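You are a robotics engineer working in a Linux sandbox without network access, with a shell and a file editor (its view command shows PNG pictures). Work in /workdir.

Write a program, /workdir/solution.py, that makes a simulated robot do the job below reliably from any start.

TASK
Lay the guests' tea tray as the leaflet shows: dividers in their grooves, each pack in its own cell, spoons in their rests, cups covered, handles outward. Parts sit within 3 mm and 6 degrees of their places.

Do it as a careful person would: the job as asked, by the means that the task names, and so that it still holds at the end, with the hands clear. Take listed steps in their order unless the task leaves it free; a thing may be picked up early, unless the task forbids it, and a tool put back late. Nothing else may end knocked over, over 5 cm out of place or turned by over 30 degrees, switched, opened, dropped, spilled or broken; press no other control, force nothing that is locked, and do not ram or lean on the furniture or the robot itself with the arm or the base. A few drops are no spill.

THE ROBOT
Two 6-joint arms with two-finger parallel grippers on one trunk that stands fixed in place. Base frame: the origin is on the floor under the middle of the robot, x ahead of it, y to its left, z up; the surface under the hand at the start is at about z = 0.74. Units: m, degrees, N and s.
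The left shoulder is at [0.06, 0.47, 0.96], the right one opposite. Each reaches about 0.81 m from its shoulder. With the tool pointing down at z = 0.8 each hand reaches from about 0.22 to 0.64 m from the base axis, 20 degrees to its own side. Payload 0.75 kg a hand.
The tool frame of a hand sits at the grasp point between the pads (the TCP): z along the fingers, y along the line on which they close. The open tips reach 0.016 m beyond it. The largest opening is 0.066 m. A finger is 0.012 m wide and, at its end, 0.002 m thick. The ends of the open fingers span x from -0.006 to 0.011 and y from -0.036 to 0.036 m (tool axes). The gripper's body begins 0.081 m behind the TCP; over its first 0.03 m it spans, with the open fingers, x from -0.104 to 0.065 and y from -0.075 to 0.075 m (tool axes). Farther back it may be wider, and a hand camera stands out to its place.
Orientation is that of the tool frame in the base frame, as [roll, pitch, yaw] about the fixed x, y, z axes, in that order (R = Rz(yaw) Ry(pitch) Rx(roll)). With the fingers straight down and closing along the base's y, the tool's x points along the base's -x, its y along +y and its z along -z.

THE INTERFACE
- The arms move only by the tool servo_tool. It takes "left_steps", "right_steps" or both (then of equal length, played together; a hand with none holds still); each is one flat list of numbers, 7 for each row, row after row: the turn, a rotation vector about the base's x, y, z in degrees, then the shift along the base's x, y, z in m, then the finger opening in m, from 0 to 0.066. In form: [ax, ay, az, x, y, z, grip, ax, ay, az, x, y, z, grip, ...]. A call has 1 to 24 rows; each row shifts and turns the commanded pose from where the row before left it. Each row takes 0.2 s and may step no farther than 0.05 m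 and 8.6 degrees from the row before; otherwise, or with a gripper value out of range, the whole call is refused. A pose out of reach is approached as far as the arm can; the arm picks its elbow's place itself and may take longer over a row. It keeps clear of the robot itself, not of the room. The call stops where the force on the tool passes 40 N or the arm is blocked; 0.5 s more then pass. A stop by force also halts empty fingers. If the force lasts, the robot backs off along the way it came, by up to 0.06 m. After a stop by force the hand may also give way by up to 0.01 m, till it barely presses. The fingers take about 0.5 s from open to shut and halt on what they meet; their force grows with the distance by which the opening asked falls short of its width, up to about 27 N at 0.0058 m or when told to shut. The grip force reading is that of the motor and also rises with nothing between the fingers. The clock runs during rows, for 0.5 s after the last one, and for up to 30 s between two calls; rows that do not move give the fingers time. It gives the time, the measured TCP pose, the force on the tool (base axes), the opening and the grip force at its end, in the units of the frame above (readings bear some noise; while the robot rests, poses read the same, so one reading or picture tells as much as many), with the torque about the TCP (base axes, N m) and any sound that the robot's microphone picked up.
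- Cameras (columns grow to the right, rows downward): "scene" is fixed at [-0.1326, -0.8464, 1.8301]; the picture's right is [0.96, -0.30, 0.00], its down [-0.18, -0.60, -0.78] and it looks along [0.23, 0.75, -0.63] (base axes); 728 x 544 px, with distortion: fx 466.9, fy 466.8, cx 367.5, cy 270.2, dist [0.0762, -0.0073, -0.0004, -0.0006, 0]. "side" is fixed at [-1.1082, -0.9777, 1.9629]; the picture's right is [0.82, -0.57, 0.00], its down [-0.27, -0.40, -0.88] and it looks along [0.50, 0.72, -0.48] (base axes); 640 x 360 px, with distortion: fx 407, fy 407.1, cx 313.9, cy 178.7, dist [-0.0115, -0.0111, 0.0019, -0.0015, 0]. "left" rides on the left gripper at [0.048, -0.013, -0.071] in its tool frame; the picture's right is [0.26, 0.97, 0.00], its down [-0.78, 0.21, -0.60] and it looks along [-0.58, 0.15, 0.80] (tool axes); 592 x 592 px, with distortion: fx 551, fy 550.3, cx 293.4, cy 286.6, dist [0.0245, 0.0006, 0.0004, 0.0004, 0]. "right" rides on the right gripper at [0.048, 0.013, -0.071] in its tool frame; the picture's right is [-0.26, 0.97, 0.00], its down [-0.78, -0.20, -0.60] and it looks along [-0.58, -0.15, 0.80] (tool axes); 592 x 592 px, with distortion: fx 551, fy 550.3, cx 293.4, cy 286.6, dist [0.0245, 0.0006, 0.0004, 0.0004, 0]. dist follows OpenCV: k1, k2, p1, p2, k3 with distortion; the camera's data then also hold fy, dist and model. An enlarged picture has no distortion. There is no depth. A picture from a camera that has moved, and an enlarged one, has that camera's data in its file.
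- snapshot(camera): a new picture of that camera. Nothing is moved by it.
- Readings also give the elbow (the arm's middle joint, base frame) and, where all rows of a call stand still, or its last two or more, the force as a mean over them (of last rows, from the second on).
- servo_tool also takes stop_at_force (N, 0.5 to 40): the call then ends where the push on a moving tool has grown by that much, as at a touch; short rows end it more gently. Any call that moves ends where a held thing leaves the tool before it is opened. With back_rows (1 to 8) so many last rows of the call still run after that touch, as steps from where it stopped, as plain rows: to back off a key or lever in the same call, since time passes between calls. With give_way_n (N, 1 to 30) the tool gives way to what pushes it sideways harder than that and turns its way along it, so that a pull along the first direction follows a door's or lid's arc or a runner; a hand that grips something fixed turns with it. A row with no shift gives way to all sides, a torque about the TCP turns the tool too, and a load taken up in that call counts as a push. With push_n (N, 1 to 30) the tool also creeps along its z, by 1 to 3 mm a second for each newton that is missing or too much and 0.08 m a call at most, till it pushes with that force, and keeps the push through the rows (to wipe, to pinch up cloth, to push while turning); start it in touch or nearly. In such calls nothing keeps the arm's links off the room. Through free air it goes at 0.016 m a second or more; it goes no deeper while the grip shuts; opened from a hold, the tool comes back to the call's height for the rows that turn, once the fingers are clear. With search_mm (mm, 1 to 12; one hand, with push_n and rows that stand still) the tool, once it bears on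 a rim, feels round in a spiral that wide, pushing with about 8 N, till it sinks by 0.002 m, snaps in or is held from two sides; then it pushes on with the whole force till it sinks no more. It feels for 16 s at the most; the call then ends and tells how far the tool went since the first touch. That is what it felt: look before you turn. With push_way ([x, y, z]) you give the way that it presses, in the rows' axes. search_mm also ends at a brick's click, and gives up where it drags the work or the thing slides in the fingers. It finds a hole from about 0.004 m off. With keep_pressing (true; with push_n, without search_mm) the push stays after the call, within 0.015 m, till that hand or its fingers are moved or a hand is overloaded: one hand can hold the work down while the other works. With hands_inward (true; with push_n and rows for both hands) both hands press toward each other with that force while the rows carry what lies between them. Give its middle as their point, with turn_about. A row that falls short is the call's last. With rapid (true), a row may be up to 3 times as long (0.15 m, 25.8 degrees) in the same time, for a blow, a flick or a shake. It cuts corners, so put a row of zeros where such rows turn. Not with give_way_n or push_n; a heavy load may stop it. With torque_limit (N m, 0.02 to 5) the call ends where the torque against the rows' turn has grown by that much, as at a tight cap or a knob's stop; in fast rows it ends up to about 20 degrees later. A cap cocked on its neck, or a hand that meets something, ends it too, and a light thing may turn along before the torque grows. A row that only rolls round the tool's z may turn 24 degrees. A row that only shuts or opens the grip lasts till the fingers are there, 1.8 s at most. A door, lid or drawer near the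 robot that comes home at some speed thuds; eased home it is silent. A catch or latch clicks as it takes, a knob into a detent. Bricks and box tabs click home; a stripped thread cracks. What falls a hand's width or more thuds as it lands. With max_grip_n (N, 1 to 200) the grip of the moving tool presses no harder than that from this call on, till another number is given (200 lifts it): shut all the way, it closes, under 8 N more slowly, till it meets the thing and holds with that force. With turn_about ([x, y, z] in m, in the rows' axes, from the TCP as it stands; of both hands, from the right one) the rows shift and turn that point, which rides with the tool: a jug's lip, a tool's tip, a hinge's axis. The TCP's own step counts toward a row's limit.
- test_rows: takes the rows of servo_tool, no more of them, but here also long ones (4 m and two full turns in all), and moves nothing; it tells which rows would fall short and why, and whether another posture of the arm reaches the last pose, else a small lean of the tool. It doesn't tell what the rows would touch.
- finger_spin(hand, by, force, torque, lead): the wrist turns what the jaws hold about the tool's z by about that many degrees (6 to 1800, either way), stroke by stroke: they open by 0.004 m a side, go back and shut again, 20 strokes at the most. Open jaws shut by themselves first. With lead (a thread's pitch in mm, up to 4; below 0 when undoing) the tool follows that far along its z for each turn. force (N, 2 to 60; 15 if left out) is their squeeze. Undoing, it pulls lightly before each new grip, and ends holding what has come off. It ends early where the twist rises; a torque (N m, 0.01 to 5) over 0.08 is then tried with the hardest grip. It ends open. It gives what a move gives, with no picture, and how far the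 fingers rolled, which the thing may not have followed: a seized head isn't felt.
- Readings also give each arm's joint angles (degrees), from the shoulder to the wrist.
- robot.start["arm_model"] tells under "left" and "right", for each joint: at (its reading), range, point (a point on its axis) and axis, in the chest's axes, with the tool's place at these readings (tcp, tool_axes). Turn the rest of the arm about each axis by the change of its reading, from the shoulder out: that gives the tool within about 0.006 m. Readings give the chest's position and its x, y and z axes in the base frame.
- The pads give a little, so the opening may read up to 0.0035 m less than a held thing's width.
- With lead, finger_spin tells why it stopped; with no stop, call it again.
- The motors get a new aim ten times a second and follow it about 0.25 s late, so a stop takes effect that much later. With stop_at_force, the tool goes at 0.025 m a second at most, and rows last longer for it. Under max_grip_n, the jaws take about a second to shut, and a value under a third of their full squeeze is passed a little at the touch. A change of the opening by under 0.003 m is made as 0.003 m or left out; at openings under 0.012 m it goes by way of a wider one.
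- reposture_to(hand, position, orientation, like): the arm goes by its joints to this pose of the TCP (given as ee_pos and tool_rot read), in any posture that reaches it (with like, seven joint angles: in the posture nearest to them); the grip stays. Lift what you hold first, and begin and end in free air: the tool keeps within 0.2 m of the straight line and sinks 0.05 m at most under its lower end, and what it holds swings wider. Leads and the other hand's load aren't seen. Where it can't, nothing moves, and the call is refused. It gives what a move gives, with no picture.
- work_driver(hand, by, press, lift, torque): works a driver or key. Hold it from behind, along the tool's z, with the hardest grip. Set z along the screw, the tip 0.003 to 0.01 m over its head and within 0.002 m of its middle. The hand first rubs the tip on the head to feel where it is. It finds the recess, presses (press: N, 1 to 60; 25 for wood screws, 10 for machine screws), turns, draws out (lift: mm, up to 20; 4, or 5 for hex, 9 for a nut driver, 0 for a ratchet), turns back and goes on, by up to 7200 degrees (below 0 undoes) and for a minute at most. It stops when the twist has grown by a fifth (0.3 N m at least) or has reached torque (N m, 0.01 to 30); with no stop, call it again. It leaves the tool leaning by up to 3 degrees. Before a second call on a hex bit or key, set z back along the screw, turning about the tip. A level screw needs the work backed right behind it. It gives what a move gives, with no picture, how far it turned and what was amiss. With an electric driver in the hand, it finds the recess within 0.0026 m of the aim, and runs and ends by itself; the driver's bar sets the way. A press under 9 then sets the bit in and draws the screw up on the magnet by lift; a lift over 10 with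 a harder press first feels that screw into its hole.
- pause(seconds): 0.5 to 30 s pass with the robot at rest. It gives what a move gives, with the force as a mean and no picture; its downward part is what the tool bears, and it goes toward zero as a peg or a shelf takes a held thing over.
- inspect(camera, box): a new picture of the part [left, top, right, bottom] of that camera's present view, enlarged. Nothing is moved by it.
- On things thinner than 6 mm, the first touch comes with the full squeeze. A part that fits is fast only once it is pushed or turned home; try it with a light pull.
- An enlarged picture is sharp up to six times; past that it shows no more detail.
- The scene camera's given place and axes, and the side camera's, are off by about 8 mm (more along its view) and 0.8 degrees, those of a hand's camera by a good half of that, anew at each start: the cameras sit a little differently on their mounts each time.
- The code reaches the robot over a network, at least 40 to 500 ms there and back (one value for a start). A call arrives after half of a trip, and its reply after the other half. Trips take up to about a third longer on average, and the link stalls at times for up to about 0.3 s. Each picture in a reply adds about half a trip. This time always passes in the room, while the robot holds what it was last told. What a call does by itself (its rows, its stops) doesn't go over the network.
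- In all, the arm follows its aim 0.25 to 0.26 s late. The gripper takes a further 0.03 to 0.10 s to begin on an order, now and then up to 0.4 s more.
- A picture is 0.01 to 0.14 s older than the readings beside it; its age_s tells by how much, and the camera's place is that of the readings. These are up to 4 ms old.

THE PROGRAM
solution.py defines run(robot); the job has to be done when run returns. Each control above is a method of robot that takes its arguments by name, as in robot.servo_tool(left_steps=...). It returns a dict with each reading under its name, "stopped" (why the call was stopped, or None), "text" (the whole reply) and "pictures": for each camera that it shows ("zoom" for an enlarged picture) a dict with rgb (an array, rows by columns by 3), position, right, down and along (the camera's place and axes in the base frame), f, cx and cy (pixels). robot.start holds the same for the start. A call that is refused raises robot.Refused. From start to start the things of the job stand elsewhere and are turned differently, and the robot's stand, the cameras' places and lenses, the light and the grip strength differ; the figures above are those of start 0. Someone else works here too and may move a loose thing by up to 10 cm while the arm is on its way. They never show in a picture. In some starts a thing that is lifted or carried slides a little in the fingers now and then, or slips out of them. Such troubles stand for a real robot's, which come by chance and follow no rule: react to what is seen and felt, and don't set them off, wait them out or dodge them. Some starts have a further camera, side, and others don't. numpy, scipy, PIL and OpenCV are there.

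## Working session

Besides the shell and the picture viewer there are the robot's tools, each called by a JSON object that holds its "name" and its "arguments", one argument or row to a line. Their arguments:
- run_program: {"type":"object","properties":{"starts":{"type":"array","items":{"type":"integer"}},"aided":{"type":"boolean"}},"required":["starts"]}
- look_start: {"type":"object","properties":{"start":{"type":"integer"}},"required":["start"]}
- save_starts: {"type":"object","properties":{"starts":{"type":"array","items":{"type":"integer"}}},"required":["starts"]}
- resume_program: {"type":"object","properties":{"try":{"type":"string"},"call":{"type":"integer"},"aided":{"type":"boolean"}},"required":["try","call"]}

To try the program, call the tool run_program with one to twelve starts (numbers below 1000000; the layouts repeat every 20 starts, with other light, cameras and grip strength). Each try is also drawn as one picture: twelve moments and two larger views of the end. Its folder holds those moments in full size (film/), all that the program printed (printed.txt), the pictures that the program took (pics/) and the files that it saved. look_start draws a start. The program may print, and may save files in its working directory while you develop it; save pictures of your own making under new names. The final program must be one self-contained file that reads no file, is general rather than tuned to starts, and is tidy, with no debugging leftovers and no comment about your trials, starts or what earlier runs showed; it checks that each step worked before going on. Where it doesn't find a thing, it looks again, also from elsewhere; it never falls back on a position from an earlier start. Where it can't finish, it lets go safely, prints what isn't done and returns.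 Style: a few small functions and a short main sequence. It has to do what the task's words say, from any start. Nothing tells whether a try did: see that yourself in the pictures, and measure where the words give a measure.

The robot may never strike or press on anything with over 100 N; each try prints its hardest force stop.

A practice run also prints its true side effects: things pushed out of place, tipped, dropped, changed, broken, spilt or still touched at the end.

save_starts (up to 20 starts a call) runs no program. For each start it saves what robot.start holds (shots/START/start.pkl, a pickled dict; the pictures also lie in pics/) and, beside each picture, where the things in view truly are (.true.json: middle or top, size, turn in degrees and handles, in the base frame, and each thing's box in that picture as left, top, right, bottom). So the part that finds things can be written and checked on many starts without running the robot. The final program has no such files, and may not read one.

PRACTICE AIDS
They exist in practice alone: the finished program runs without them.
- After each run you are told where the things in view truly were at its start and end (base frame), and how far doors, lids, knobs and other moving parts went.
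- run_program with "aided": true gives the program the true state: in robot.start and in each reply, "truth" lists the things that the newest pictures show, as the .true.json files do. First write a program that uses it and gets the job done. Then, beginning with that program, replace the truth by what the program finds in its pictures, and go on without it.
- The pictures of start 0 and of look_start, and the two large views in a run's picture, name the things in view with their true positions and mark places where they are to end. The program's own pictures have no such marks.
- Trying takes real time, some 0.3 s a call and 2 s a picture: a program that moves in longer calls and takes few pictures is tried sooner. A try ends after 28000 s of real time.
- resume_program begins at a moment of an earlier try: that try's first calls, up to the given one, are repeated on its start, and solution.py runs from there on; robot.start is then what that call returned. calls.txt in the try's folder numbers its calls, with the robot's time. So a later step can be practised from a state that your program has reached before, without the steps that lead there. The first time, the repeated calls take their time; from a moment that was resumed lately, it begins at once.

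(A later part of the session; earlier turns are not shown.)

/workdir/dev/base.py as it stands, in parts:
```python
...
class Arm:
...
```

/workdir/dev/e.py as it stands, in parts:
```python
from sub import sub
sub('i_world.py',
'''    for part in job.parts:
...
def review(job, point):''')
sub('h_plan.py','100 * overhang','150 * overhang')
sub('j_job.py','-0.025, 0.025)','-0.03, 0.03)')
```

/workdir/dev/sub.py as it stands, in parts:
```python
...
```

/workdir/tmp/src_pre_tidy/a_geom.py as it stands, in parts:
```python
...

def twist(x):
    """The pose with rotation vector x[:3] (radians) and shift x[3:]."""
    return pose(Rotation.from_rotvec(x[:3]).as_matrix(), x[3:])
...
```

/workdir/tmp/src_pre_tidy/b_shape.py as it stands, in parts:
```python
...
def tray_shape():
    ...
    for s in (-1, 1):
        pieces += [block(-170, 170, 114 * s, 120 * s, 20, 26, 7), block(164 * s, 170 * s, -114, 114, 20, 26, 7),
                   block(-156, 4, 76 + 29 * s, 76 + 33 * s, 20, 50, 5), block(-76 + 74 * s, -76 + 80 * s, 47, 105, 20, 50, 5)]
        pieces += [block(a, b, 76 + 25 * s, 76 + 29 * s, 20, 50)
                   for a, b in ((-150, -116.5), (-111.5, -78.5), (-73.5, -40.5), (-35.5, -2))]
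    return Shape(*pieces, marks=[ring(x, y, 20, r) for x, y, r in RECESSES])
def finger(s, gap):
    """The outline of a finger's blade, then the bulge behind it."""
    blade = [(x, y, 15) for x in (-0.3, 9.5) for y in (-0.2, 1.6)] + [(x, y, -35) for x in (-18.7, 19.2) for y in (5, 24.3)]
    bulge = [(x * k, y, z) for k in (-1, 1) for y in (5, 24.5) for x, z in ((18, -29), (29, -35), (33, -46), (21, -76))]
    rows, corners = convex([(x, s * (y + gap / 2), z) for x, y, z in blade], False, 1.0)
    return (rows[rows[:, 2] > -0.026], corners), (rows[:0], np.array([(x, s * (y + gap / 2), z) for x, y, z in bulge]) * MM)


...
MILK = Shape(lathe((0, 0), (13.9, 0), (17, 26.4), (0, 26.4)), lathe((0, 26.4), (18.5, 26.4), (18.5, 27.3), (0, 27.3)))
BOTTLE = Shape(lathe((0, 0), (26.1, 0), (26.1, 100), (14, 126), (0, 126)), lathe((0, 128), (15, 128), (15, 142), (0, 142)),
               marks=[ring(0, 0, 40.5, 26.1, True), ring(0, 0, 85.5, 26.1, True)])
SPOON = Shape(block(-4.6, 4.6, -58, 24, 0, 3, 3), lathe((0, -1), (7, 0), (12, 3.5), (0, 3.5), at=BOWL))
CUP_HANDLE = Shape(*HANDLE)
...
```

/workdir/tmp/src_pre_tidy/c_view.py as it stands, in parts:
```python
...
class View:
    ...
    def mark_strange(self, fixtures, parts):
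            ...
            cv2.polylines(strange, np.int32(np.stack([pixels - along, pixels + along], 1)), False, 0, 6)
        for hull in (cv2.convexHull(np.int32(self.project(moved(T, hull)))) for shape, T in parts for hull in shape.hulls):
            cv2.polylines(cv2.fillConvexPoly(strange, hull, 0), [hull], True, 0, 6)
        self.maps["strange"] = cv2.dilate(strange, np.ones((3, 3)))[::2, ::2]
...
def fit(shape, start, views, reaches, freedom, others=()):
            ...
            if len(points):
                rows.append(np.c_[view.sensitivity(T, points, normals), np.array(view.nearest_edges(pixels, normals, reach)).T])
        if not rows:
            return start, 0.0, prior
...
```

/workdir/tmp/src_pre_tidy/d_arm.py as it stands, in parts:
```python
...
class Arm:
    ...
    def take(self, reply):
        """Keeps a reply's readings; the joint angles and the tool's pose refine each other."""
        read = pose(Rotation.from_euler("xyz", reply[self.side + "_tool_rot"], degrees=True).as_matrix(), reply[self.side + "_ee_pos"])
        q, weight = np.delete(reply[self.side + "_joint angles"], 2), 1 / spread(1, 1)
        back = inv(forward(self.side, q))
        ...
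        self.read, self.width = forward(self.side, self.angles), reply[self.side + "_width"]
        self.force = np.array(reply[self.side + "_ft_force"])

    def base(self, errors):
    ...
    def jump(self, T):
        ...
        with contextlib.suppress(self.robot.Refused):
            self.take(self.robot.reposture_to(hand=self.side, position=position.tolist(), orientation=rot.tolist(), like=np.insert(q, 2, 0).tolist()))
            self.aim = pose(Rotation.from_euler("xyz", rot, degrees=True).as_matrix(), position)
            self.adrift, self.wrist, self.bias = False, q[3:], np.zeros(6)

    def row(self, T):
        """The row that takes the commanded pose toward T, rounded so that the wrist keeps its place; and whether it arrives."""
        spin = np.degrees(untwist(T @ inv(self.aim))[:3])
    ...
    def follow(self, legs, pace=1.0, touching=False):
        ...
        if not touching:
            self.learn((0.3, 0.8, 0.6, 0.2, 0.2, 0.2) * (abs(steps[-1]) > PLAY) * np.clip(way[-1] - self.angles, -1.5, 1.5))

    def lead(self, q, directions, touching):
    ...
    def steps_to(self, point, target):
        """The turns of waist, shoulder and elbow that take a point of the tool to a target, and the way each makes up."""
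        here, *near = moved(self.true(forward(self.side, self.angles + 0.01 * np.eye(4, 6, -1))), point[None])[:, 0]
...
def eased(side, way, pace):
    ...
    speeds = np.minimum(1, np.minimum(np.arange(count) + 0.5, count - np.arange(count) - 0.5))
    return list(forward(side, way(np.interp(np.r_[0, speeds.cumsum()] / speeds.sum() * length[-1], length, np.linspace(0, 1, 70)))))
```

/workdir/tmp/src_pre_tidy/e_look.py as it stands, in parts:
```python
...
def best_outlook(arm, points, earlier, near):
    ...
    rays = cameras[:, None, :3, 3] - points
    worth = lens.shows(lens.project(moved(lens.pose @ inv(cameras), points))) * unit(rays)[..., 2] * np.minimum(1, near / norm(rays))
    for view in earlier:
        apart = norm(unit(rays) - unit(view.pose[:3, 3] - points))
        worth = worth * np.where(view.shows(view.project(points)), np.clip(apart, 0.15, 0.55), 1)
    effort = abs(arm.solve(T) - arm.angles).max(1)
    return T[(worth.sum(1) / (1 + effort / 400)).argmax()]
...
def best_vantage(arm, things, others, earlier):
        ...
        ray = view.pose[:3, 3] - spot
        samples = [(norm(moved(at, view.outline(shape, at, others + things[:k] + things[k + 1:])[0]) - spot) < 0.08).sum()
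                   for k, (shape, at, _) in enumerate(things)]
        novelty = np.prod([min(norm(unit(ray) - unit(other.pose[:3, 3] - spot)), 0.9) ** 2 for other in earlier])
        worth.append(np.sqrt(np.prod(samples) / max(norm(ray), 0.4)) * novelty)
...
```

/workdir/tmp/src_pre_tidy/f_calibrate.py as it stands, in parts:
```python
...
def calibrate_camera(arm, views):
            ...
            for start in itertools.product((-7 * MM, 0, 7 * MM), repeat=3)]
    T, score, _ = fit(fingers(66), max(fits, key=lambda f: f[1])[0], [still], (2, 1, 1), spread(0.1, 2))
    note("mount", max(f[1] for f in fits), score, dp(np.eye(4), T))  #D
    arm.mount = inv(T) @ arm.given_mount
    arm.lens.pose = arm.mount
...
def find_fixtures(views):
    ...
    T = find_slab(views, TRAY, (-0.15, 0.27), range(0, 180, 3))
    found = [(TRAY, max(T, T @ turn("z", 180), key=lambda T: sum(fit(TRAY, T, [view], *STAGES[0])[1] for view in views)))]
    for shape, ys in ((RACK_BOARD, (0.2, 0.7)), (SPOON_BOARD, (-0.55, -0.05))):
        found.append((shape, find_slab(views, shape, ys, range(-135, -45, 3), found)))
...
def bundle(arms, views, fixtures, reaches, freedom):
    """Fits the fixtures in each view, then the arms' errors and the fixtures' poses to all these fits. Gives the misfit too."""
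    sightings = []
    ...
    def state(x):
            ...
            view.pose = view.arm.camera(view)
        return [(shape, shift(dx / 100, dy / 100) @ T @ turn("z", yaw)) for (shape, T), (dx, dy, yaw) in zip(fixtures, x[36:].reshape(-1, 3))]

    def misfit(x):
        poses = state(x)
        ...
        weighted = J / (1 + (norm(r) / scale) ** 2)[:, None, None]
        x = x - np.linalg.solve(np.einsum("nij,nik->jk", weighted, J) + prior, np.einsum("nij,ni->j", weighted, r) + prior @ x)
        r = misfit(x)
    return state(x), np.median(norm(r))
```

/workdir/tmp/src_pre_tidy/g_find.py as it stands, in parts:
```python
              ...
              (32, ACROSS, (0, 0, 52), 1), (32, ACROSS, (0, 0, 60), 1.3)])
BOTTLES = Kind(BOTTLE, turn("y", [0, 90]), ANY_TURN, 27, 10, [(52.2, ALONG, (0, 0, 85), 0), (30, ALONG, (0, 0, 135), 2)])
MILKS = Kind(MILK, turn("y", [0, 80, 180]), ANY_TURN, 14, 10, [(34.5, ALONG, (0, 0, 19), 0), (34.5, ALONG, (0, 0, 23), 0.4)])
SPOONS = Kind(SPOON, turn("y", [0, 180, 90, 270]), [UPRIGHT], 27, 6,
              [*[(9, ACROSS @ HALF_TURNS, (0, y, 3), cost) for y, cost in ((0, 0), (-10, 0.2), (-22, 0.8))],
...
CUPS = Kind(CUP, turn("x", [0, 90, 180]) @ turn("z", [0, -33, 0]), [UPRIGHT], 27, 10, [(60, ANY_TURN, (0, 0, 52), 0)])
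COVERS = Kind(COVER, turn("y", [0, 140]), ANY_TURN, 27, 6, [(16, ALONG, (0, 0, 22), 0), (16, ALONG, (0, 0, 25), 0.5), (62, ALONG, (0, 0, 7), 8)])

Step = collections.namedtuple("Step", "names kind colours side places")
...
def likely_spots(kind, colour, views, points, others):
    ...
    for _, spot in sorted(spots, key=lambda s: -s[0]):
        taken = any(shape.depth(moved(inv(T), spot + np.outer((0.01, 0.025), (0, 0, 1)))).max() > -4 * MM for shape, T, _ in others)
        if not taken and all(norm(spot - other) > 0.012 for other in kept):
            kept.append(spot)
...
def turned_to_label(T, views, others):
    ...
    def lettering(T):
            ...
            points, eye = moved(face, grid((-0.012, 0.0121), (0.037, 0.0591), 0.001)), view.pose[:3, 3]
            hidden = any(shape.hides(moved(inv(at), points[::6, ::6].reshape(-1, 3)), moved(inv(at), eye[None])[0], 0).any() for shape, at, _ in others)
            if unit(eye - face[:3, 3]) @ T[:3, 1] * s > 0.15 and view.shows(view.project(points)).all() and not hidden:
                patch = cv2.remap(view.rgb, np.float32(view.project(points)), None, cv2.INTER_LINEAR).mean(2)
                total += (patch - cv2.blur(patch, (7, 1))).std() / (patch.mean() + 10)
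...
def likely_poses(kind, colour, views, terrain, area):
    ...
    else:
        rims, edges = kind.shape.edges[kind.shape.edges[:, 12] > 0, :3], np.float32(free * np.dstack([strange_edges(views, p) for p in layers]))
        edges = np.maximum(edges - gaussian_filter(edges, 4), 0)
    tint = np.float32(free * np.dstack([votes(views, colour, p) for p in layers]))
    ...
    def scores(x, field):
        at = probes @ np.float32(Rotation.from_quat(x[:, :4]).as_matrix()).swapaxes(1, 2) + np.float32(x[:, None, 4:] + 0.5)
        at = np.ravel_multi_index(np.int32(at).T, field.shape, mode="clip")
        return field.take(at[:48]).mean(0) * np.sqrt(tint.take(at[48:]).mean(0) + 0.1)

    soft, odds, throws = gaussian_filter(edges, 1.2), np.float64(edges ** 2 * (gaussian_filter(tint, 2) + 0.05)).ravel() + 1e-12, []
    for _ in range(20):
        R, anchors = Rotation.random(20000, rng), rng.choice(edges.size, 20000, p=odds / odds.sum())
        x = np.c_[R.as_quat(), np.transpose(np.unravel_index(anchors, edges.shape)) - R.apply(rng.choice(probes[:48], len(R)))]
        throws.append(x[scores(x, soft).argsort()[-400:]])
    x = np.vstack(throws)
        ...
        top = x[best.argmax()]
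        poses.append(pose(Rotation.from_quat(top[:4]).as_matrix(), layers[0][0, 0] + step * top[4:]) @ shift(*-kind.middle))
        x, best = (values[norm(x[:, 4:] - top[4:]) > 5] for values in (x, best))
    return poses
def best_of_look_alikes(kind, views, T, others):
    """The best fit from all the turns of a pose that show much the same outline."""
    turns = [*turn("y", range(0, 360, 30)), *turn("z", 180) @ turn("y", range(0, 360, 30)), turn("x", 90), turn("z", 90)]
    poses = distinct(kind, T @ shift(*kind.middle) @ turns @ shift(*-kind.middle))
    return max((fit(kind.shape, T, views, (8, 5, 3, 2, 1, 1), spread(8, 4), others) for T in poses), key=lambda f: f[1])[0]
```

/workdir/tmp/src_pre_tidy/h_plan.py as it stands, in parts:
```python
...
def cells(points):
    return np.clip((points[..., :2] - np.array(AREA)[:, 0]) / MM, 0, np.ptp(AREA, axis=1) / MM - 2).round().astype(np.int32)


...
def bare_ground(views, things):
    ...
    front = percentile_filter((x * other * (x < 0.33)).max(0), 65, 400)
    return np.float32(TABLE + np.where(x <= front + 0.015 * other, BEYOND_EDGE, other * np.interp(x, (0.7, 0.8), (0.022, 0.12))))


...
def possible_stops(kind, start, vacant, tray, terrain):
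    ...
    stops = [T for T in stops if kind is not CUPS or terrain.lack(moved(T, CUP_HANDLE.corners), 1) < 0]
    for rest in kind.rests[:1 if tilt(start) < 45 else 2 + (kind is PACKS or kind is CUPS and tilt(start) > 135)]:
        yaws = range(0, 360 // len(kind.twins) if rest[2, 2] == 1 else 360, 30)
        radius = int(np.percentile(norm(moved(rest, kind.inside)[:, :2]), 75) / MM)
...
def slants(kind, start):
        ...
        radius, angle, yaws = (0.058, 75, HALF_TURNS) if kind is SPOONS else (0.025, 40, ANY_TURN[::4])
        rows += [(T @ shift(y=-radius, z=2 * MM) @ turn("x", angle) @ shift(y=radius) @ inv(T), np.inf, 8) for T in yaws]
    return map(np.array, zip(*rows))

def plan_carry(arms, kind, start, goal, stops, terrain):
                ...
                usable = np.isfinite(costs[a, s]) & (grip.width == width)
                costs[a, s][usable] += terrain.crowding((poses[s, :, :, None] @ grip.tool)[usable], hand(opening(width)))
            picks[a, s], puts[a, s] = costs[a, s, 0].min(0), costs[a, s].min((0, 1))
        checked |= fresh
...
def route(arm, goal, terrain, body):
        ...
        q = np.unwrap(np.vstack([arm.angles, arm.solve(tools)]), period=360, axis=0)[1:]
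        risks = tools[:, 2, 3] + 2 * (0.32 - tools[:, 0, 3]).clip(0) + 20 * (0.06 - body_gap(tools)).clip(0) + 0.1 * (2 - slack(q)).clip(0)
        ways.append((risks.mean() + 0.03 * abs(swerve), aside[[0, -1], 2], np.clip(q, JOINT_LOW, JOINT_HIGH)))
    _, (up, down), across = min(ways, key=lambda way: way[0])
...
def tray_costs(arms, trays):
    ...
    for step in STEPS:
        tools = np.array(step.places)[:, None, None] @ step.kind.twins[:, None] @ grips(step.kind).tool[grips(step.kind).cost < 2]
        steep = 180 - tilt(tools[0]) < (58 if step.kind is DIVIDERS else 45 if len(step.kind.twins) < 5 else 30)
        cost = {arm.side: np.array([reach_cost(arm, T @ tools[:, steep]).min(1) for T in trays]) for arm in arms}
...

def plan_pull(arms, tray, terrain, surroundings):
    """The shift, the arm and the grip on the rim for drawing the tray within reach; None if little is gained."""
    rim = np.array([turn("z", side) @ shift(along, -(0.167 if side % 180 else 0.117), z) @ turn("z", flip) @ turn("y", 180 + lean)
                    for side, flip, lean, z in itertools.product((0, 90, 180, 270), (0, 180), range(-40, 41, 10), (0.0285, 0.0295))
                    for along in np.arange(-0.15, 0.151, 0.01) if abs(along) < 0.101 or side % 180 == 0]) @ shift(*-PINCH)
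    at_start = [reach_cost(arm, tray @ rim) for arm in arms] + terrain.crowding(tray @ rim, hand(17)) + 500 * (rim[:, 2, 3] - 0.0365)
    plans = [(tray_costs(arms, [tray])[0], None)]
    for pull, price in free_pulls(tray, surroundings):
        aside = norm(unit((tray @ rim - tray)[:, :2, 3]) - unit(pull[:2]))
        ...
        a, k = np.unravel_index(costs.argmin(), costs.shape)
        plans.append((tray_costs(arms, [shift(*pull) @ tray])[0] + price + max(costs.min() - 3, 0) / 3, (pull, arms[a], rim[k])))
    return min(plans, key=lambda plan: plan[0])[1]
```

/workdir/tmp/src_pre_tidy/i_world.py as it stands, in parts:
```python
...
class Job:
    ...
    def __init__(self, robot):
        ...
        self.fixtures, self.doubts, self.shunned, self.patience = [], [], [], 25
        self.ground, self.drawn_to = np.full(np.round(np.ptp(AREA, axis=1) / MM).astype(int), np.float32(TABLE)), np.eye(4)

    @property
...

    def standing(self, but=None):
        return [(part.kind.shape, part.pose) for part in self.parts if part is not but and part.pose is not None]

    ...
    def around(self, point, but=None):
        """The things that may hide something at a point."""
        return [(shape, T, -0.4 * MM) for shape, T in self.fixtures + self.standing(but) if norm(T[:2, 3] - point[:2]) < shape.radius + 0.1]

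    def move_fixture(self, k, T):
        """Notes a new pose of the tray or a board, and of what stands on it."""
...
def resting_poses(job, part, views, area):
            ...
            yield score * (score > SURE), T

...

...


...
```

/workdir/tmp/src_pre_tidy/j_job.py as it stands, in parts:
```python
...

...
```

```bash
cd /workdir/dev && cat rep.py && python - <<'E'
from sub import sub
sub('b_shape.py',
'''        pieces += [block(-170, 170, 114 * s, 120 * s, 20, 26, 7), block(164 * s, 170 * s, -114, 114, 20, 26, 7),
                   block(-156, 4, 76 + 29 * s, 76 + 33 * s, 20, 50, 5), block(-76 + 74 * s, -76 + 80 * s, 47, 105, 20, 50, 5)]
''','''        pieces += [block(-170, 170, 114 * s, 120 * s, 20, 26, 7), block(164 * s, 170 * s, -114, 114, 20, 26, 7),
                   block(-156, 4, 76 + 29 * s, 76 + 33 * s, 20, 50, 5),
                   block(-76 + 74 * s, -76 + 80 * s, 47, 105, 20, 50, 5)]
''',
'''    blade = [(x, y, 15) for x in (-0.3, 9.5) for y in (-0.2, 1.6)] + [(x, y, -35) for x in (-18.7, 19.2) for y in (5, 24.3)]
''','''    blade = [*itertools.product((-0.3, 9.5), (-0.2, 1.6), [15]), *itertools.product((-18.7, 19.2), (5, 24.3), [-35])]
''',
'''    rows, corners = convex([(x, s * (y + gap / 2), z) for x, y, z in blade], False, 1.0)
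    return (rows[rows[:, 2] > -0.026], corners), (rows[:0], np.array([(x, s * (y + gap / 2), z) for x, y, z in bulge]) * MM)
''','''    blade, bulge = (np.add(points, (0, gap / 2, 0)) * (1, s, 1) for points in (blade, bulge))
    rows, corners = convex(blade, False, 1.0)
    return (rows[rows[:, 2] > -0.026], corners), (rows[:0], bulge * MM)
''',
'''(14, 126), (0, 126)), lathe((0, 128), (15, 128), (15, 142), (0, 142)),
''','''(14, 126), (0, 126)),
               lathe((0, 128), (15, 128), (15, 142), (0, 142)),
''')
sub('c_view.py',
'''        for hull in (cv2.convexHull(np.int32(self.project(moved(T, hull)))) for shape, T in parts for hull in shape.hulls):
''','''        for corners in (moved(T, hull) for shape, T in parts for hull in shape.hulls):
            hull = cv2.convexHull(np.int32(self.project(corners)))
''',
'''                rows.append(np.c_[view.sensitivity(T, points, normals), np.array(view.nearest_edges(pixels, normals, reach)).T])
''','''                offset, clarity = view.nearest_edges(pixels, normals, reach)
                rows.append(np.c_[view.sensitivity(T, points, normals), offset, clarity])
''')
sub('a_geom.py','''def twist(x):
''','''def rolled(angles, p):
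    """The pose with a roll, pitch and yaw at a position."""
    return pose(Rotation.from_euler("xyz", angles, degrees=True).as_matrix(), p)


def twist(x):
''')
sub('d_arm.py',
'''        read = pose(Rotation.from_euler("xyz", reply[self.side + "_tool_rot"], degrees=True).as_matrix(), reply[self.side + "_ee_pos"])
''','''        read = rolled(reply[self.side + "_tool_rot"], reply[self.side + "_ee_pos"])
''',
'''        self.force = np.array(reply[self.side + "_ft_force"])
''','''        self.force = np.array(reply[self.side + "_ft_force"])  #D
''',
'''            self.take(self.robot.reposture_to(hand=self.side, position=position.tolist(), orientation=rot.tolist(), like=np.insert(q, 2, 0).tolist()))
            self.aim = pose(Rotation.from_euler("xyz", rot, degrees=True).as_matrix(), position)
            self.adrift, self.wrist, self.bias = False, q[3:], np.zeros(6)
''','''            self.take(self.robot.reposture_to(hand=self.side, position=position.tolist(), orientation=rot.tolist(),
                                              like=np.insert(q, 2, 0).tolist()))
            self.aim, self.adrift, self.wrist, self.bias = rolled(rot, position), False, q[3:], np.zeros(6)
''',
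'''"""The row that takes the commanded pose toward T, rounded so that the wrist keeps its place; and whether it arrives."""''',
'''"""The next row toward a commanded pose, rounded so that the wrist keeps its place; and whether it arrives."""''',
'''            self.learn((0.3, 0.8, 0.6, 0.2, 0.2, 0.2) * (abs(steps[-1]) > PLAY) * np.clip(way[-1] - self.angles, -1.5, 1.5))
''','''            lag = np.clip(way[-1] - self.angles, -1.5, 1.5)
            self.learn((0.3, 0.8, 0.6, 0.2, 0.2, 0.2) * (abs(steps[-1]) > PLAY) * lag)
''',
'''"""The turns of waist, shoulder and elbow that take a point of the tool to a target, and the way each makes up."""''',
'''"""The turns of waist, shoulder and elbow that take a point of the tool to a target, and each one's way."""''',
'''    return list(forward(side, way(np.interp(np.r_[0, speeds.cumsum()] / speeds.sum() * length[-1], length, np.linspace(0, 1, 70)))))
''','''    progress = np.r_[0, speeds.cumsum()] / speeds.sum() * length[-1]
    return list(forward(side, way(np.interp(progress, length, np.linspace(0, 1, 70)))))
''')
sub('e_look.py',
'''    worth = lens.shows(lens.project(moved(lens.pose @ inv(cameras), points))) * unit(rays)[..., 2] * np.minimum(1, near / norm(rays))
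''','''    shown = lens.shows(lens.project(moved(lens.pose @ inv(cameras), points)))
    worth = shown * unit(rays)[..., 2] * np.minimum(1, near / norm(rays))
''',
'''        apart = norm(unit(rays) - unit(view.pose[:3, 3] - points))
        worth = worth * np.where(view.shows(view.project(points)), np.clip(apart, 0.15, 0.55), 1)
''','''        novelty = norm(unit(rays) - unit(view.pose[:3, 3] - points))
        worth = worth * np.where(view.shows(view.project(points)), np.clip(novelty, 0.15, 0.55), 1)
''',
'''        samples = [(norm(moved(at, view.outline(shape, at, others + things[:k] + things[k + 1:])[0]) - spot) < 0.08).sum()
                   for k, (shape, at, _) in enumerate(things)]
''','''        outlines = [moved(at, view.outline(shape, at, others + things[:k] + things[k + 1:])[0])
                    for k, (shape, at, _) in enumerate(things)]
        samples = [(norm(points - spot) < 0.08).sum() for points in outlines]
''')
sub('f_calibrate.py',
'''    T, score, _ = fit(fingers(66), max(fits, key=lambda f: f[1])[0], [still], (2, 1, 1), spread(0.1, 2))
    note("mount", max(f[1] for f in fits), score, dp(np.eye(4), T))  #D
''','''    T = fit(fingers(66), max(fits, key=lambda f: f[1])[0], [still], (2, 1, 1), spread(0.1, 2))[0]
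    note("mount", max(f[1] for f in fits), dp(np.eye(4), T))  #D
''',
'''    found = [(TRAY, max(T, T @ turn("z", 180), key=lambda T: sum(fit(TRAY, T, [view], *STAGES[0])[1] for view in views)))]
''','''    T = max(T, T @ turn("z", 180), key=lambda T: sum(fit(TRAY, T, [view], *STAGES[0])[1] for view in views))
    found = [(TRAY, T)]
''',
'''"""Fits the fixtures in each view, then the arms' errors and the fixtures' poses to all these fits. Gives the misfit too."""''',
'''"""Fits the fixtures in each view, then their poses and the arms' errors to all these fits. Gives the misfit too."""''',
'''        return [(shape, shift(dx / 100, dy / 100) @ T @ turn("z", yaw)) for (shape, T), (dx, dy, yaw) in zip(fixtures, x[36:].reshape(-1, 3))]
''','''        return [(shape, shift(dx / 100, dy / 100) @ T @ turn("z", yaw))
                for (shape, T), (dx, dy, yaw) in zip(fixtures, x[36:].reshape(-1, 3))]
''',
'''        x = x - np.linalg.solve(np.einsum("nij,nik->jk", weighted, J) + prior, np.einsum("nij,ni->j", weighted, r) + prior @ x)
''','''        information = np.einsum("nij,nik->jk", weighted, J) + prior
        x = x - np.linalg.solve(information, np.einsum("nij,ni->j", weighted, r) + prior @ x)
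''')
sub('g_find.py',
'ANY_TURN, 27, 10, [(52.2,','ANY_TURN, 27, 10,\n               [(52.2,',
'ANY_TURN, 14, 10, [(34.5,','ANY_TURN, 14, 10,\n             [(34.5,',
'ANY_TURN, 27, 6, [(16,','ANY_TURN, 27, 6,\n              [(16,',
'''        taken = any(shape.depth(moved(inv(T), spot + np.outer((0.01, 0.025), (0, 0, 1)))).max() > -4 * MM for shape, T, _ in others)
''','''        above = spot + np.outer((0.01, 0.025), (0, 0, 1))
        taken = any(shape.depth(moved(inv(T), above)).max() > -4 * MM for shape, T, _ in others)
''',
'''            hidden = any(shape.hides(moved(inv(at), points[::6, ::6].reshape(-1, 3)), moved(inv(at), eye[None])[0], 0).any() for shape, at, _ in others)
''','''            hidden = any(shape.hides(moved(inv(at), points[::6, ::6].reshape(-1, 3)), moved(inv(at), eye[None])[0], 0).any()
                         for shape, at, _ in others)
'''.replace('''            hidden = any(shape.hides(moved(inv(at), points[::6, ::6].reshape(-1, 3)), moved''','''            few = points[::6, ::6].reshape(-1, 3)
            hidden = any(shape.hides(moved(inv(at), few), moved'''),
'''        rims, edges = kind.shape.edges[kind.shape.edges[:, 12] > 0, :3], np.float32(free * np.dstack([strange_edges(views, p) for p in layers]))
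''','''        rims = kind.shape.edges[kind.shape.edges[:, 12] > 0, :3]
        edges = np.float32(free * np.dstack([strange_edges(views, p) for p in layers]))
''',
'''        at = probes @ np.float32(Rotation.from_quat(x[:, :4]).as_matrix()).swapaxes(1, 2) + np.float32(x[:, None, 4:] + 0.5)
''','''        R = np.float32(Rotation.from_quat(x[:, :4]).as_matrix())
        at = probes @ R.swapaxes(1, 2) + np.float32(x[:, None, 4:] + 0.5)
''',
'''    soft, odds, throws = gaussian_filter(edges, 1.2), np.float64(edges ** 2 * (gaussian_filter(tint, 2) + 0.05)).ravel() + 1e-12, []
''','''    soft, throws = gaussian_filter(edges, 1.2), []
    odds = np.float64(edges ** 2 * (gaussian_filter(tint, 2) + 0.05)).ravel() + 1e-12
''',
'''        x = np.c_[R.as_quat(), np.transpose(np.unravel_index(anchors, edges.shape)) - R.apply(rng.choice(probes[:48], len(R)))]
''','''        middles = np.transpose(np.unravel_index(anchors, edges.shape)) - R.apply(rng.choice(probes[:48], len(R)))
        x = np.c_[R.as_quat(), middles]
''',
'''        poses.append(pose(Rotation.from_quat(top[:4]).as_matrix(), layers[0][0, 0] + step * top[4:]) @ shift(*-kind.middle))
''','''        T = pose(Rotation.from_quat(top[:4]).as_matrix(), layers[0][0, 0] + step * top[4:])
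        poses.append(T @ shift(*-kind.middle))
''',
'''    turns = [*turn("y", range(0, 360, 30)), *turn("z", 180) @ turn("y", range(0, 360, 30)), turn("x", 90), turn("z", 90)]
''','''    rolls = turn("y", range(0, 360, 30))
    turns = [*rolls, *turn("z", 180) @ rolls, turn("x", 90), turn("z", 90)]
''',
'''    return max((fit(kind.shape, T, views, (8, 5, 3, 2, 1, 1), spread(8, 4), others) for T in poses), key=lambda f: f[1])[0]
''','''    fits = [fit(kind.shape, T, views, (8, 5, 3, 2, 1, 1), spread(8, 4), others) for T in poses]
    return max(fits, key=lambda f: f[1])[0]
''')
sub('h_plan.py',
'''    return np.clip((points[..., :2] - np.array(AREA)[:, 0]) / MM, 0, np.ptp(AREA, axis=1) / MM - 2).round().astype(np.int32)
''','''    at = (points[..., :2] - np.array(AREA)[:, 0]) / MM
    return np.clip(at, 0, np.ptp(AREA, axis=1) / MM - 2).round().astype(np.int32)
''',
'''    return np.float32(TABLE + np.where(x <= front + 0.015 * other, BEYOND_EDGE, other * np.interp(x, (0.7, 0.8), (0.022, 0.12))))
''','''    obstacles = other * np.interp(x, (0.7, 0.8), (0.022, 0.12))
    return np.float32(TABLE + np.where(x <= front + 0.015 * other, BEYOND_EDGE, obstacles))
''',
'''        rows += [(T @ shift(y=-radius, z=2 * MM) @ turn("x", angle) @ shift(y=radius) @ inv(T), np.inf, 8) for T in yaws]
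''','''        on_end = shift(y=-radius, z=2 * MM) @ turn("x", angle) @ shift(y=radius)
        rows += [(T @ on_end @ inv(T), np.inf, 8) for T in yaws]
''',
'''                costs[a, s][usable] += terrain.crowding((poses[s, :, :, None] @ grip.tool)[usable], hand(opening(width)))
''','''                tools = (poses[s, :, :, None] @ grip.tool)[usable]
                costs[a, s][usable] += terrain.crowding(tools, hand(opening(width)))
''',
'''        risks = tools[:, 2, 3] + 2 * (0.32 - tools[:, 0, 3]).clip(0) + 20 * (0.06 - body_gap(tools)).clip(0) + 0.1 * (2 - slack(q)).clip(0)
''','''        risks = (tools[:, 2, 3] + 2 * (0.32 - tools[:, 0, 3]).clip(0) + 20 * (0.06 - body_gap(tools)).clip(0)
                 + 0.1 * (2 - slack(q)).clip(0))
''',
'''        tools = np.array(step.places)[:, None, None] @ step.kind.twins[:, None] @ grips(step.kind).tool[grips(step.kind).cost < 2]
''','''        grip = grips(step.kind)
        tools = np.array(step.places)[:, None, None] @ step.kind.twins[:, None] @ grip.tool[grip.cost < 2]
''',
'''def plan_pull(arms, tray, terrain, surroundings):
''','''def rim_grips():
    """Tool poses in the tray's frame that pinch its rim."""
    tools = []
    for side, flip, lean, z in itertools.product((0, 90, 180, 270), (0, 180), range(-40, 41, 10), (0.0285, 0.0295)):
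        out, length = (0.167, 0.101) if side % 180 else (0.117, 0.151)
        tools += [turn("z", side) @ shift(along, -out, z) @ turn("z", flip) @ turn("y", 180 + lean)
                  for along in np.arange(-0.15, 0.151, 0.01) if abs(along) < length]
    return np.array(tools) @ shift(*-PINCH)


def plan_pull(arms, tray, terrain, surroundings):
''',
'''    rim = np.array([turn("z", side) @ shift(along, -(0.167 if side % 180 else 0.117), z) @ turn("z", flip) @ turn("y", 180 + lean)
                    for side, flip, lean, z in itertools.product((0, 90, 180, 270), (0, 180), range(-40, 41, 10), (0.0285, 0.0295))
                    for along in np.arange(-0.15, 0.151, 0.01) if abs(along) < 0.101 or side % 180 == 0]) @ shift(*-PINCH)
    at_start = [reach_cost(arm, tray @ rim) for arm in arms] + terrain.crowding(tray @ rim, hand(17)) + 500 * (rim[:, 2, 3] - 0.0365)
    plans = [(tray_costs(arms, [tray])[0], None)]
''','''    rim, plans = rim_grips(), [(tray_costs(arms, [tray])[0], None)]
    at_start = [reach_cost(arm, tray @ rim) for arm in arms] + terrain.crowding(tray @ rim, hand(17))
    at_start += 500 * (rim[:, 2, 3] - 0.0365)
''',
'''        plans.append((tray_costs(arms, [shift(*pull) @ tray])[0] + price + max(costs.min() - 3, 0) / 3, (pull, arms[a], rim[k])))
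''','''        total = tray_costs(arms, [shift(*pull) @ tray])[0] + price + max(costs.min() - 3, 0) / 3
        plans.append((total, (pull, arms[a], rim[k])))
''')
sub('i_world.py',
'''        self.ground, self.drawn_to = np.full(np.round(np.ptp(AREA, axis=1) / MM).astype(int), np.float32(TABLE)), np.eye(4)
''','''        self.ground = np.full(np.round(np.ptp(AREA, axis=1) / MM).astype(int), np.float32(TABLE))
        self.drawn_to = np.eye(4)
''',
'''        return [(shape, T, -0.4 * MM) for shape, T in self.fixtures + self.standing(but) if norm(T[:2, 3] - point[:2]) < shape.radius + 0.1]
''','''        return [(shape, T, -0.4 * MM) for shape, T in self.fixtures + self.standing(but)
                if norm(T[:2, 3] - point[:2]) < shape.radius + 0.1]
''',
'''            T, score, _ = fit(kind.shape, T, best_views(views, T[:3, 3], 8), (6, 4, 2, 1, 1), spread(2, 3), job.around(T[:3, 3]))
''','''            near = best_views(views, T[:3, 3], 8)
            T, score, _ = fit(kind.shape, T, near, (6, 4, 2, 1, 1), spread(2, 3), job.around(T[:3, 3]))
''',
'''"""Scored poses of a part that may lie in any way, the best first. Wood among wood, and what is mostly hidden, count less."""''',
'''"""Scored poses of a part that may lie in any way, the best first. Wood, and what is mostly hidden, count less."""''',
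'''    for T, _, _ in sorted(fits, key=lambda f: -f[1] * strange_edges(views, moved(f[0], kind.shape.edges[:, :3])).mean())[:3]:
''','''    fits.sort(key=lambda f: -f[1] * strange_edges(views, moved(f[0], kind.shape.edges[:, :3])).mean())
    for T, _, _ in fits[:3]:
''',
'''def locate_lost(job, search, views, area, enough):
''','''def overlaps(job, kind, T):
    return any(shape.depth(moved(inv(other) @ T, kind.inside)).max() >= 3 * MM for shape, other in job.standing())


def locate_lost(job, search, views, area, enough):
''',
'''            if score > enough and all(shape.depth(moved(inv(other) @ T, part.kind.inside)).max() < 3 * MM for shape, other in job.standing()):
''','''            if score > enough and not overlaps(job, part.kind, T):
''',
'''    rough = find_slab(views, shape, old[1, 3] + np.array([-0.12, 0.12]), heading(old) + np.arange(-30, 31, 2), job.fixtures[:k] + job.fixtures[k + 1:])
    fits = [fit(shape, T, views, (12, 8, 5, 3, 2, 1, 1), spread((0.01, 0.01, 4), (10, 10, 0.05)), others) for T in (old, rough)]
''','''    ys, yaws = old[1, 3] + np.array([-0.12, 0.12]), heading(old) + np.arange(-30, 31, 2)
    rough = find_slab(views, shape, ys, yaws, job.fixtures[:k] + job.fixtures[k + 1:])
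    on_table = spread((0.01, 0.01, 4), (10, 10, 0.05))
    fits = [fit(shape, T, views, (12, 8, 5, 3, 2, 1, 1), on_table, others) for T in (old, rough)]
''',
'''    later = [other.place for other in job.parts if (part.kind, other.kind) in ((DIVIDERS, PACKS), (CUPS, COVERS))]
    return part.place is not None and any(place is not None and norm((place - part.place)[:2, 3]) < 0.02 for place in later)
''','''    later = [other.place for other in job.parts
             if other.place is not None and (part.kind, other.kind) in ((DIVIDERS, PACKS), (CUPS, COVERS))]
    return part.place is not None and any(norm((place - part.place)[:2, 3]) < 0.02 for place in later)
''',
'''    for k, (shape, T) in enumerate(job.fixtures):
        if (abs''','''    for k, (_, T) in enumerate(job.fixtures):
        if (abs''',
'''        if part.pose is not None and ((low < part.pose[:2, 3]) & (part.pose[:2, 3] < high)).all() and not enclosed(job, part):
''','''        inside = part.pose is not None and ((low < part.pose[:2, 3]) & (part.pose[:2, 3] < high)).all()
        if inside and not enclosed(job, part):
''',
'''    T, score, _ = fit(shape, part.pose, views, reaches, spread(1, np.where(abs(part.pose[2, :3]) > 0.9, rise, 2)), others)
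''','''    freedom = spread(1, np.where(abs(part.pose[2, :3]) > 0.9, rise, 2))
    T, score, _ = fit(shape, part.pose, views, reaches, freedom, others)
''')
sub('j_job.py',
'''        others = [(fingers(round(arm.width / MM)), arm.tool, MM), (PALM, arm.tool, 0), *[(*thing, MM) for thing in job.standing()]]
''','''        others = [(fingers(round(arm.width / MM)), arm.tool, MM), (PALM, arm.tool, 0)]
        others += [(*thing, MM) for thing in job.standing()]
''',
'''        tray, score, _ = fit_about(TRAY, job.tray, [view], (18, 12, 7, 4, 2, 2), spread(0.15, 3), [*others, (shape, T, 4 * MM)])
''','''        hiding = [*others, (shape, T, 4 * MM)]
        tray, score, _ = fit_about(TRAY, job.tray, [view], (18, 12, 7, 4, 2, 2), spread(0.15, 3), hiding)
''',
'''    in_tray = any(norm((job.tray @ place - end)[:3, 3]) < 5 * MM for step in STEPS if step.kind is kind for place in step.places)
''','''    in_tray = any(norm((T - end)[:3, 3]) < 5 * MM for T in job.places(kind))
''',
'''    except Trouble as trouble:
        note("TROUBLE in put", trouble, arm.width''','''    except Trouble:
        note("TROUBLE in put", __import__("sys").exception(), arm.width''',
'''    T, score, _ = fit(TRAY, job.tray, [arm.look()], (8, 4, 2, 1, 1), spread(0.2, 1.5), [(*thing, MM) for thing in job.standing()])
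''','''    others = [(*thing, MM) for thing in job.standing()]
    T, score, _ = fit(TRAY, job.tray, [arm.look()], (8, 4, 2, 1, 1), spread(0.2, 1.5), others)
''',
'''                arm.follow([arm.solve(shift(*np.linspace(pull - lag, pull + lead, 4)[1:].T) @ start)], 0.25, touching=True)
''','''                way = shift(*np.linspace(pull - lag, pull + lead, 4)[1:].T) @ start
                arm.follow([arm.solve(way)], 0.25, touching=True)
''',
'''    tasks = [(name, place) for name, place in zip(step.names, step.places) if not any(place is other for other in filled)
             and (step.kind''','''    tasks = [(name, place) for name, place in zip(step.names, step.places)
             if not any(place is other for other in filled)
             and (step.kind''',
'''            others = [other.pose for other in job.parts if other is not part and other.kind is step.kind and other.pose is not None]
            vacant = [T for T in (job.tray @ place for _, place in open_places(job, step)) if all(norm((T - other)[:2, 3]) > 0.03 for other in others)]
''','''            others = [T for shape, T in job.standing(part) if shape is step.kind.shape]
            vacant = [job.tray @ place for _, place in open_places(job, step)]
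            vacant = [T for T in vacant if all(norm((T - other)[:2, 3]) > 0.03 for other in others)]
''')
sub('i_world.py','''    def standing(self, but=None):
''','''    def places(self, kind):
        return [self.tray @ place for step in STEPS if step.kind is kind for place in step.places]

    def standing(self, but=None):
''','''*(job.tray @ place for step in STEPS if step.kind is kind for place in step.places)]''','''*job.places(kind)]''')
sub('h_plan.py','''    for rest in kind.rests[:1 if tilt(start) < 45 else 2 + (kind is PACKS or kind is CUPS and tilt(start) > 135)]:
''','''    ways = 1 if tilt(start) < 45 else 3 if kind is PACKS or (kind is CUPS and tilt(start) > 135) else 2
    for rest in kind.rests[:ways]:
''')
E
cd .. && ./final.sh && awk 'length>120' solution.py; grep -n -B3 -A3 '^$' solution.py | awk 'prev=="" && 0' ; python - <<'E'
import re
s=open('/workdir/solution.py').read()
print(len(re.findall(r'\n\n\n\n',s)), s.count('\n'))
for m in re.finditer(r'\n\n\n\n',s): print(repr(s[m.start()-40:m.end()+60]))
for m in re.finditer(r'[^\n]\n\n?# -----',s): print('few',repr(s[m.start()-40:m.end()+80]))
E
```

```text
"""rebuilds views and job states of a dev run"""
from off import *
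class Replay:
    def __init__(s,run):
        s.run=run=run if '/' in run else '/workdir/runs/'+run;s.raw=calls(run);s.files=[f for f in sorted(glob.glob(run+'/pics/*.png'),key=lambda f:int(os.path.basename(f).split('_')[0])) if '/000_' not in f]
        s.start=with_pics(run,0,s.raw[0][2]);s.shots=[];s.states=[];s.replies=[];n=-1;k=0
        s.files=[f for f in s.files]
        for name,a,r in s.raw:
            if name!='keep':
                n+=1;s.replies.append(r)
                if name in('snapshot','inspect'): k+=1
            elif a=='view': s.shots.append((n,s.files[k-1],r))
            elif a=='job': s.states.append((n,r[0]))
        s.ground=next((st['ground'] for _,st in s.states if st['ground'] is not None),None)
    def job(s,call):
        call=max(call,s.states[0][0]);st=[x for n,x in s.states if n<=call][-1];j=Job(s)
        j.fixtures=list(zip((TRAY,RACK_BOARD,SPOON_BOARD),st['fixtures']));j.ground=[x['ground'] for n,x in s.states if n<=call and x['ground'] is not None][-1];j.drawn_to=j.tray
        allp=[T for step in STEPS for T in step.places]
        for p,(_,T,place) in zip(j.parts,st['parts']): p.pose=T;p.place=None if place is None else [q for q in allp if np.allclose(q,place)][0]
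        for a,(e,m,c,q) in zip(j.arms,st['arms']):
            a.errors,a.mount,a.cast,a.angles=e,m,c,q;a.read=forward(a.side,q);a.lens.pose=m;a.lens.mask(fingers(66),np.eye(4),2*MM)
        return j
    def views(s,j,a,b):
        out=[]
        for n,f,(side,P,w,tool) in s.shots:
            if a<=n<=b:
                v=View(pic(f));v.arm=j.arms[side=='right'];v.n=n;v.name=f'{n}{side[0]}';v.tool=tool
                v.tool_read=v.read@inv(v.arm.given_mount);v.pose=v.arm.camera(v);v.mask(fingers(round(w/MM)),v.pose@inv(v.arm.mount),MM);out.append(v)
        return out
    def truth(s,call,name):
        return [t for t in s.replies[call].get('truth',[]) if name in t['name']]
    def true_tray(s,call):
        t=[t for r in s.replies[:call+1] for t in r.get('truth',[]) if t['name']=='tea tray'][-1];return shift(*t['centre'][:2],TABLE)@turn('z',t['yaw'])
def sheet(ims,cols,f='/workdir/tmp/m.png'):
    ims=list(ims);ims+=[ims[0]*0]*(-len(ims)%cols);cv2.imwrite(f,np.vstack([np.hstack(ims[i:i+cols]) for i in range(0,len(ims),cols)]))
1 1823
'm.solve(T) - arm.angles).max(1) / 400))]\n\n\n\n# ----------------------------------------------------------'
few 'ogress, length, np.linspace(0, 1, 70)))))\n\n# ---------------------------------------------------------------- choosing where to lo'
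```

```bash
cd /workdir && python - <<'E'
import glob
fs=sorted(glob.glob('src/*.py'))
for i,f in enumerate(fs):
    s=open(f).read().strip('\n')+'\n'
    open(f,'w').write(('\n\n' if i else '')+s)
E
./final.sh; cat dev/off.py; ls runs | tail -12; ls runs/033_start40 runs/033_start40/pics | head -30
```

```text
"""offline helpers on top of src/*"""
import sys,os,glob,json,pickle,time
sys.path.insert(0,'/workdir/dev')
from mont import mont
def src(*names):
    for n in names: exec(compile(open(n).read(),n,'exec'),globals())
note=keep=lambda *a:None
dp=lambda A,B:'mm%s deg%s'%((untwist(inv(A)@B)[3:]*1e3).round(1),np.degrees(untwist(inv(A)@B)[:3]).round(1))
src(*sorted(glob.glob('/workdir/src/[a-z]_*.py')))
np.set_printoptions(precision=3,suppress=True,linewidth=200)
def read_tool(r,side): return pose(Rotation.from_euler('xyz',r[side+'_tool_rot'],degrees=True).as_matrix(),r[side+'_ee_pos'])
def pic(f):
    c=json.load(open(f[:-3]+'json'));c['rgb']=cv2.imread(f)[...,::-1];return c
def load_old(run):
    L=pickle.load(open(run+'/log.pkl','rb'));S=[l for l in L if l['kind']=='snap']
    fs=[f for f in sorted(glob.glob(run+'/pics/*.png')) if '/000_' not in f];vs=[]
    for l,f in zip(S,fs):
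        v=View(pic(f));v.name=os.path.basename(f)[:-4];v.side=l['side'];v.tool=read_tool(l['arm'],v.side);v.width=l['arm'][v.side+'_width'];v.l=l;vs.append(v)
    return L,vs
def darkmask(vs):
    m=np.percentile([v.rgb.max(2) for v in vs],85,axis=0)<45
    m=cv2.dilate(cv2.morphologyEx(m.astype(np.uint8),cv2.MORPH_CLOSE,np.ones((41,41))),np.ones((13,13)))
    for v in vs: v.blind=m
def draw(v,items,s=1,box=None,gamma=.7,others=()):
    im=(255*(v.rgb[...,::-1]/255)**gamma).astype(np.uint8)
    x0,y0,w=(0,0,im.shape[0]) if box is None else box
    M=np.array([[s,0,-x0*s],[0,s,-y0*s]],float);im=cv2.warpAffine(im,M,(int(w*s*(im.shape[1]/im.shape[0] if box is None else 1)),int(w*s)),flags=cv2.INTER_CUBIC)
    for k,(sh,T) in enumerate(items):
        _,u,n=v.outline(sh,T,others)
        for p in (u-(x0,y0))*s: cv2.circle(im,tuple(np.int32(p*16)),15,[(0,255,255),(255,0,255),(0,0,255),(255,255,0)][k%4],-1,cv2.LINE_AA,4)
    return im
def crop(v,sh,T,size=400,pad=1.25,items=None,**k):
    u=v.project(moved(T,sh.corners));c=(u.min(0)+u.max(0))/2;w=(u.max(0)-u.min(0)).max()*pad
    return cv2.resize(draw(v,[(sh,T)] if items is None else items,size/w,(c[0]-w/2,c[1]-w/2,w),**k),(size,size))

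def calls(run):
    out=[]
    with open(run+'/log.pkl','rb') as f:
        while True:
            try: out.append(pickle.load(f))
            except EOFError: return out
def with_pics(run,i,r):
    r=dict(r);r['pictures']={c:dict(p,rgb=cv2.imread(f'{run}/pics/{i:03d}_{c}.png')[...,::-1]) for c,p in r.get('pictures',{}).items()};return r
class Snaps:
    """feeds the recorded snapshots of a run"""
    def __init__(s,run): s.run,s.C=run,calls(run);s.start=with_pics(run,0,s.C[0][2]);s.truth=s.start.get('truth')
    def views(s,arms,last=None):
        out=[]
        for i,(name,k,r) in enumerate(s.C[:last]):
            if 'left_ee_pos' in r:
                for a in arms.values(): a.take(r)
            if name=='snapshot' and k['camera'] in arms:
                s.snapshot=lambda camera:with_pics(s.run,i,r);v=arms[k['camera']].look();v.name=f'{i}{k["camera"][0]}';out.append(v)
        return out
    def truths(s):
        seen={}
        for _,_,r in s.C:
            for t in r.get('truth',[]): seen[t['name'],tuple(np.round(t['centre'],3))]=t
        return list(seen.values())
def dataset(run):
    S=Snaps(run);arms={s:Arm(S,s) for s in SIGN};return S,arms,S.views(arms)

class Survey:
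    """013 dataset: pictures only"""
    def __init__(s,n):
        s.n=n;s.run=f'/workdir/runs/013_start{n}';s.start=pickle.load(open(f'/workdir/shots/{n}/start.pkl','rb'))
        s.arms={k:Arm(s,k) for k in SIGN};s.views=[]
        for f in sorted(glob.glob(s.run+'/pics/*.png')):
            if '/000_' in f: continue
            side=f[:-4].split('_')[-1];s.snapshot=lambda camera:{'pictures':{side:pic(f)}}
            v=s.arms[side].look();v.name=os.path.basename(f)[:5];s.views.append(v)
        seen={}
        for f in glob.glob(f'/workdir/shots/{n}/pics/*.true.json'):
            d=json.load(open(f));d=d['things'] if isinstance(d,dict) else d
            for t in d: seen[t['name'],tuple(np.round(t['centre'],3))]=t
        s.truth=list(seen.values())
SET=[0,1,2,3,4,5,7,11,13,15,18]

def calibrated(n):
    S=Survey(n);S.F,A=pickle.load(open(f'/workdir/tmp/cal{n}.pkl','rb'))
    for a,x in zip(S.arms.values(),A): a.errors,a.mount,a.cast,a.lens.blind=x;a.lens.pose=a.mount
    for v in S.views: v.pose=v.arm.camera(v);v.blind=v.arm.lens.blind
    tr=[t for t in S.truth if t['name']=='tea tray'][0]
    S.to_truth=shift(*tr['centre'][:2],TABLE)@turn('z',tr['yaw'])@inv(S.F[0][1])
    return S
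032_start49
032_start52
033_start34
033_start40
033_start42
033_start43
033_start44
033_start45
033_start47
033_start48
033_start69
033_start72
runs/033_start40:
calls.txt
film
film.png
log.pkl
notes.txt
pics
printed.txt
solution.py

runs/033_start40/pics:
000_left.json
000_left.png
000_right.json
000_right.png
000_scene.json
000_scene.png
000_side.json
000_side.png
005_left.json
005_left.png
007_left.json
007_left.png
010_left.json
010_left.png
014_left.json
014_left.png
016_left.json
016_left.png
019_left.json
```

```bash
cd /workdir && cat > dev/full.py <<'E'
"""full.py RUNDIR [n]: feeds a dev run's replies to the present solution.py and reports where the calls first differ"""
import sys,glob,os,json,pickle,cv2,numpy as np,time
run=sys.argv[1];N=int(sys.argv[2]) if sys.argv[2:] else 10**9
C=[]
with open(run+'/log.pkl','rb') as f:
    while True:
        try: c=pickle.load(f)
        except EOFError: break
        if c[0]!='keep': C.append(c)
files=[f for f in sorted(glob.glob(run+'/pics/*.png'),key=lambda f:int(os.path.basename(f).split('_')[0])) if '/000_' not in f]
class Done(BaseException): pass
class Robot:
    class Refused(Exception): pass
    def __init__(s):
        s.n=0;s.k=0;r=C[0][2];s.start=dict(r,pictures={c:dict(p,rgb=cv2.imread(f'{run}/pics/000_{c}.png')[...,::-1]) for c,p in r['pictures'].items()})
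    def __getattr__(s,name):
        def call(**k):
            s.n+=1
            if s.n>=min(N,len(C)): raise Done('end at %d'%s.n)
            n,a,r=C[s.n]
            if n!=name or a!=k: raise Done(f'differs at {s.n} of {len(C)}: {n} {str(a)[:200]} / {name} {str(k)[:200]}')
            if 'refused' in r: raise s.Refused(r['refused'])
            if name in('snapshot','inspect'):
                r=dict(r,pictures={c:dict(p,rgb=cv2.imread(files[s.k])[...,::-1]) for c,p in r['pictures'].items()});s.k+=1
            return r
        return call
g={};exec(compile(open(sys.argv[3] if sys.argv[3:] else '/workdir/solution.py').read(),'solution','exec'),g)
r=Robot()
try: g['run'](r);print('returned after',r.n,'of',len(C))
except Done as e: print(e)
print('%.0f s'%time.process_time())
E
(timeout 570 python dev/full.py runs/033_start40 > tmp/f40.txt 2>&1 &) ; timeout 570 python dev/full.py runs/033_start43; sleep 5; cat tmp/f40.txt
```

```text
differs at 97 of 784: reposture_to {'hand': 'right', 'position': [0.2478, -0.4471, 1.084], 'orientation': [178.8, 0.7, 179.8], 'like': [5.714386004760659, -32.60540959757786, 0.0, 115.20890309984584, 1.1757255996495244, 96.602655528695 / reposture_to {'hand': 'right', 'position': [0.2478, -0.4471, 1.084], 'orientation': [178.8, 0.7, 179.8], 'like': [5.7143860047086426, -32.60540959760694, 0.0, 115.20890309985805, 1.1757255996491902, 96.60265552871
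52 s
differs at 160 of 938: reposture_to {'hand': 'right', 'position': [0.2388, -0.4439, 1.0842], 'orientation': [176.1, -2.1, -178.9], 'like': [3.864150375608032, -32.55920753635238, 0.0, 115.25300536005803, 4.05627267987356, 99.17619272470 / reposture_to {'hand': 'right', 'position': [0.2388, -0.4439, 1.0842], 'orientation': [176.1, -2.1, -178.9], 'like': [3.864150375700542, -32.55920753626634, 0.0, 115.2530053599982, 4.056272679855015, 99.17619272467
51 s
```

```bash
cd /workdir && python - <<'E'
import sys; sys.path.insert(0,'dev')
from sub import sub
sub('/workdir/dev/full.py',"if n!=name or a!=k:","if n!=name or a.keys()!=k.keys() or any(a[x]!=k[x] and not (isinstance(a[x],list) and len(a[x])==len(k[x]) and np.allclose(a[x],k[x],atol=1e-5)) for x in a):")
E
export OMP_NUM_THREADS=1 OPENBLAS_NUM_THREADS=1; (timeout 570 python dev/full.py runs/033_start40 > tmp/f40.txt 2>&1 &) ; timeout 570 python dev/full.py runs/033_start43; sleep 5; cat tmp/f40.txt
```

```text
differs at 400 of 784: servo_tool {'right_steps': [2.1, -0.6, 0.1, 0.002, 0.0057, 0.023, 0.063, -0.0, -0.0, 0.1, -0.0007, -0.0012, 0.0116, 0.063, -0.0, 0.0, 0.0, -0.0016, -0.0032, 0.0232, 0.063, -0.0, 0.0, 0.1, -0.0022, -0.0041, 0.022 / servo_tool {'right_steps': [2.1, -0.5, -0.2, 0.0018, 0.0056, 0.023, 0.063, -0.0, 0.0, 0.1, -0.0007, -0.0012, 0.0116, 0.063, -0.0, 0.0, 0.0, -0.0016, -0.0033, 0.0232, 0.063, -0.0, 0.0, 0.1, -0.0022, -0.0041, 0.02
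67 s
differs at 478 of 938: servo_tool {'left_steps': [-0.2, -0.2, 0.0, 0.0017, -0.0017, -0.0003, 0.0]} / servo_tool {'left_steps': [-0.0, -0.0, -0.0, 0.0, 0.0, 0.0, 0.046]}
68 s
```

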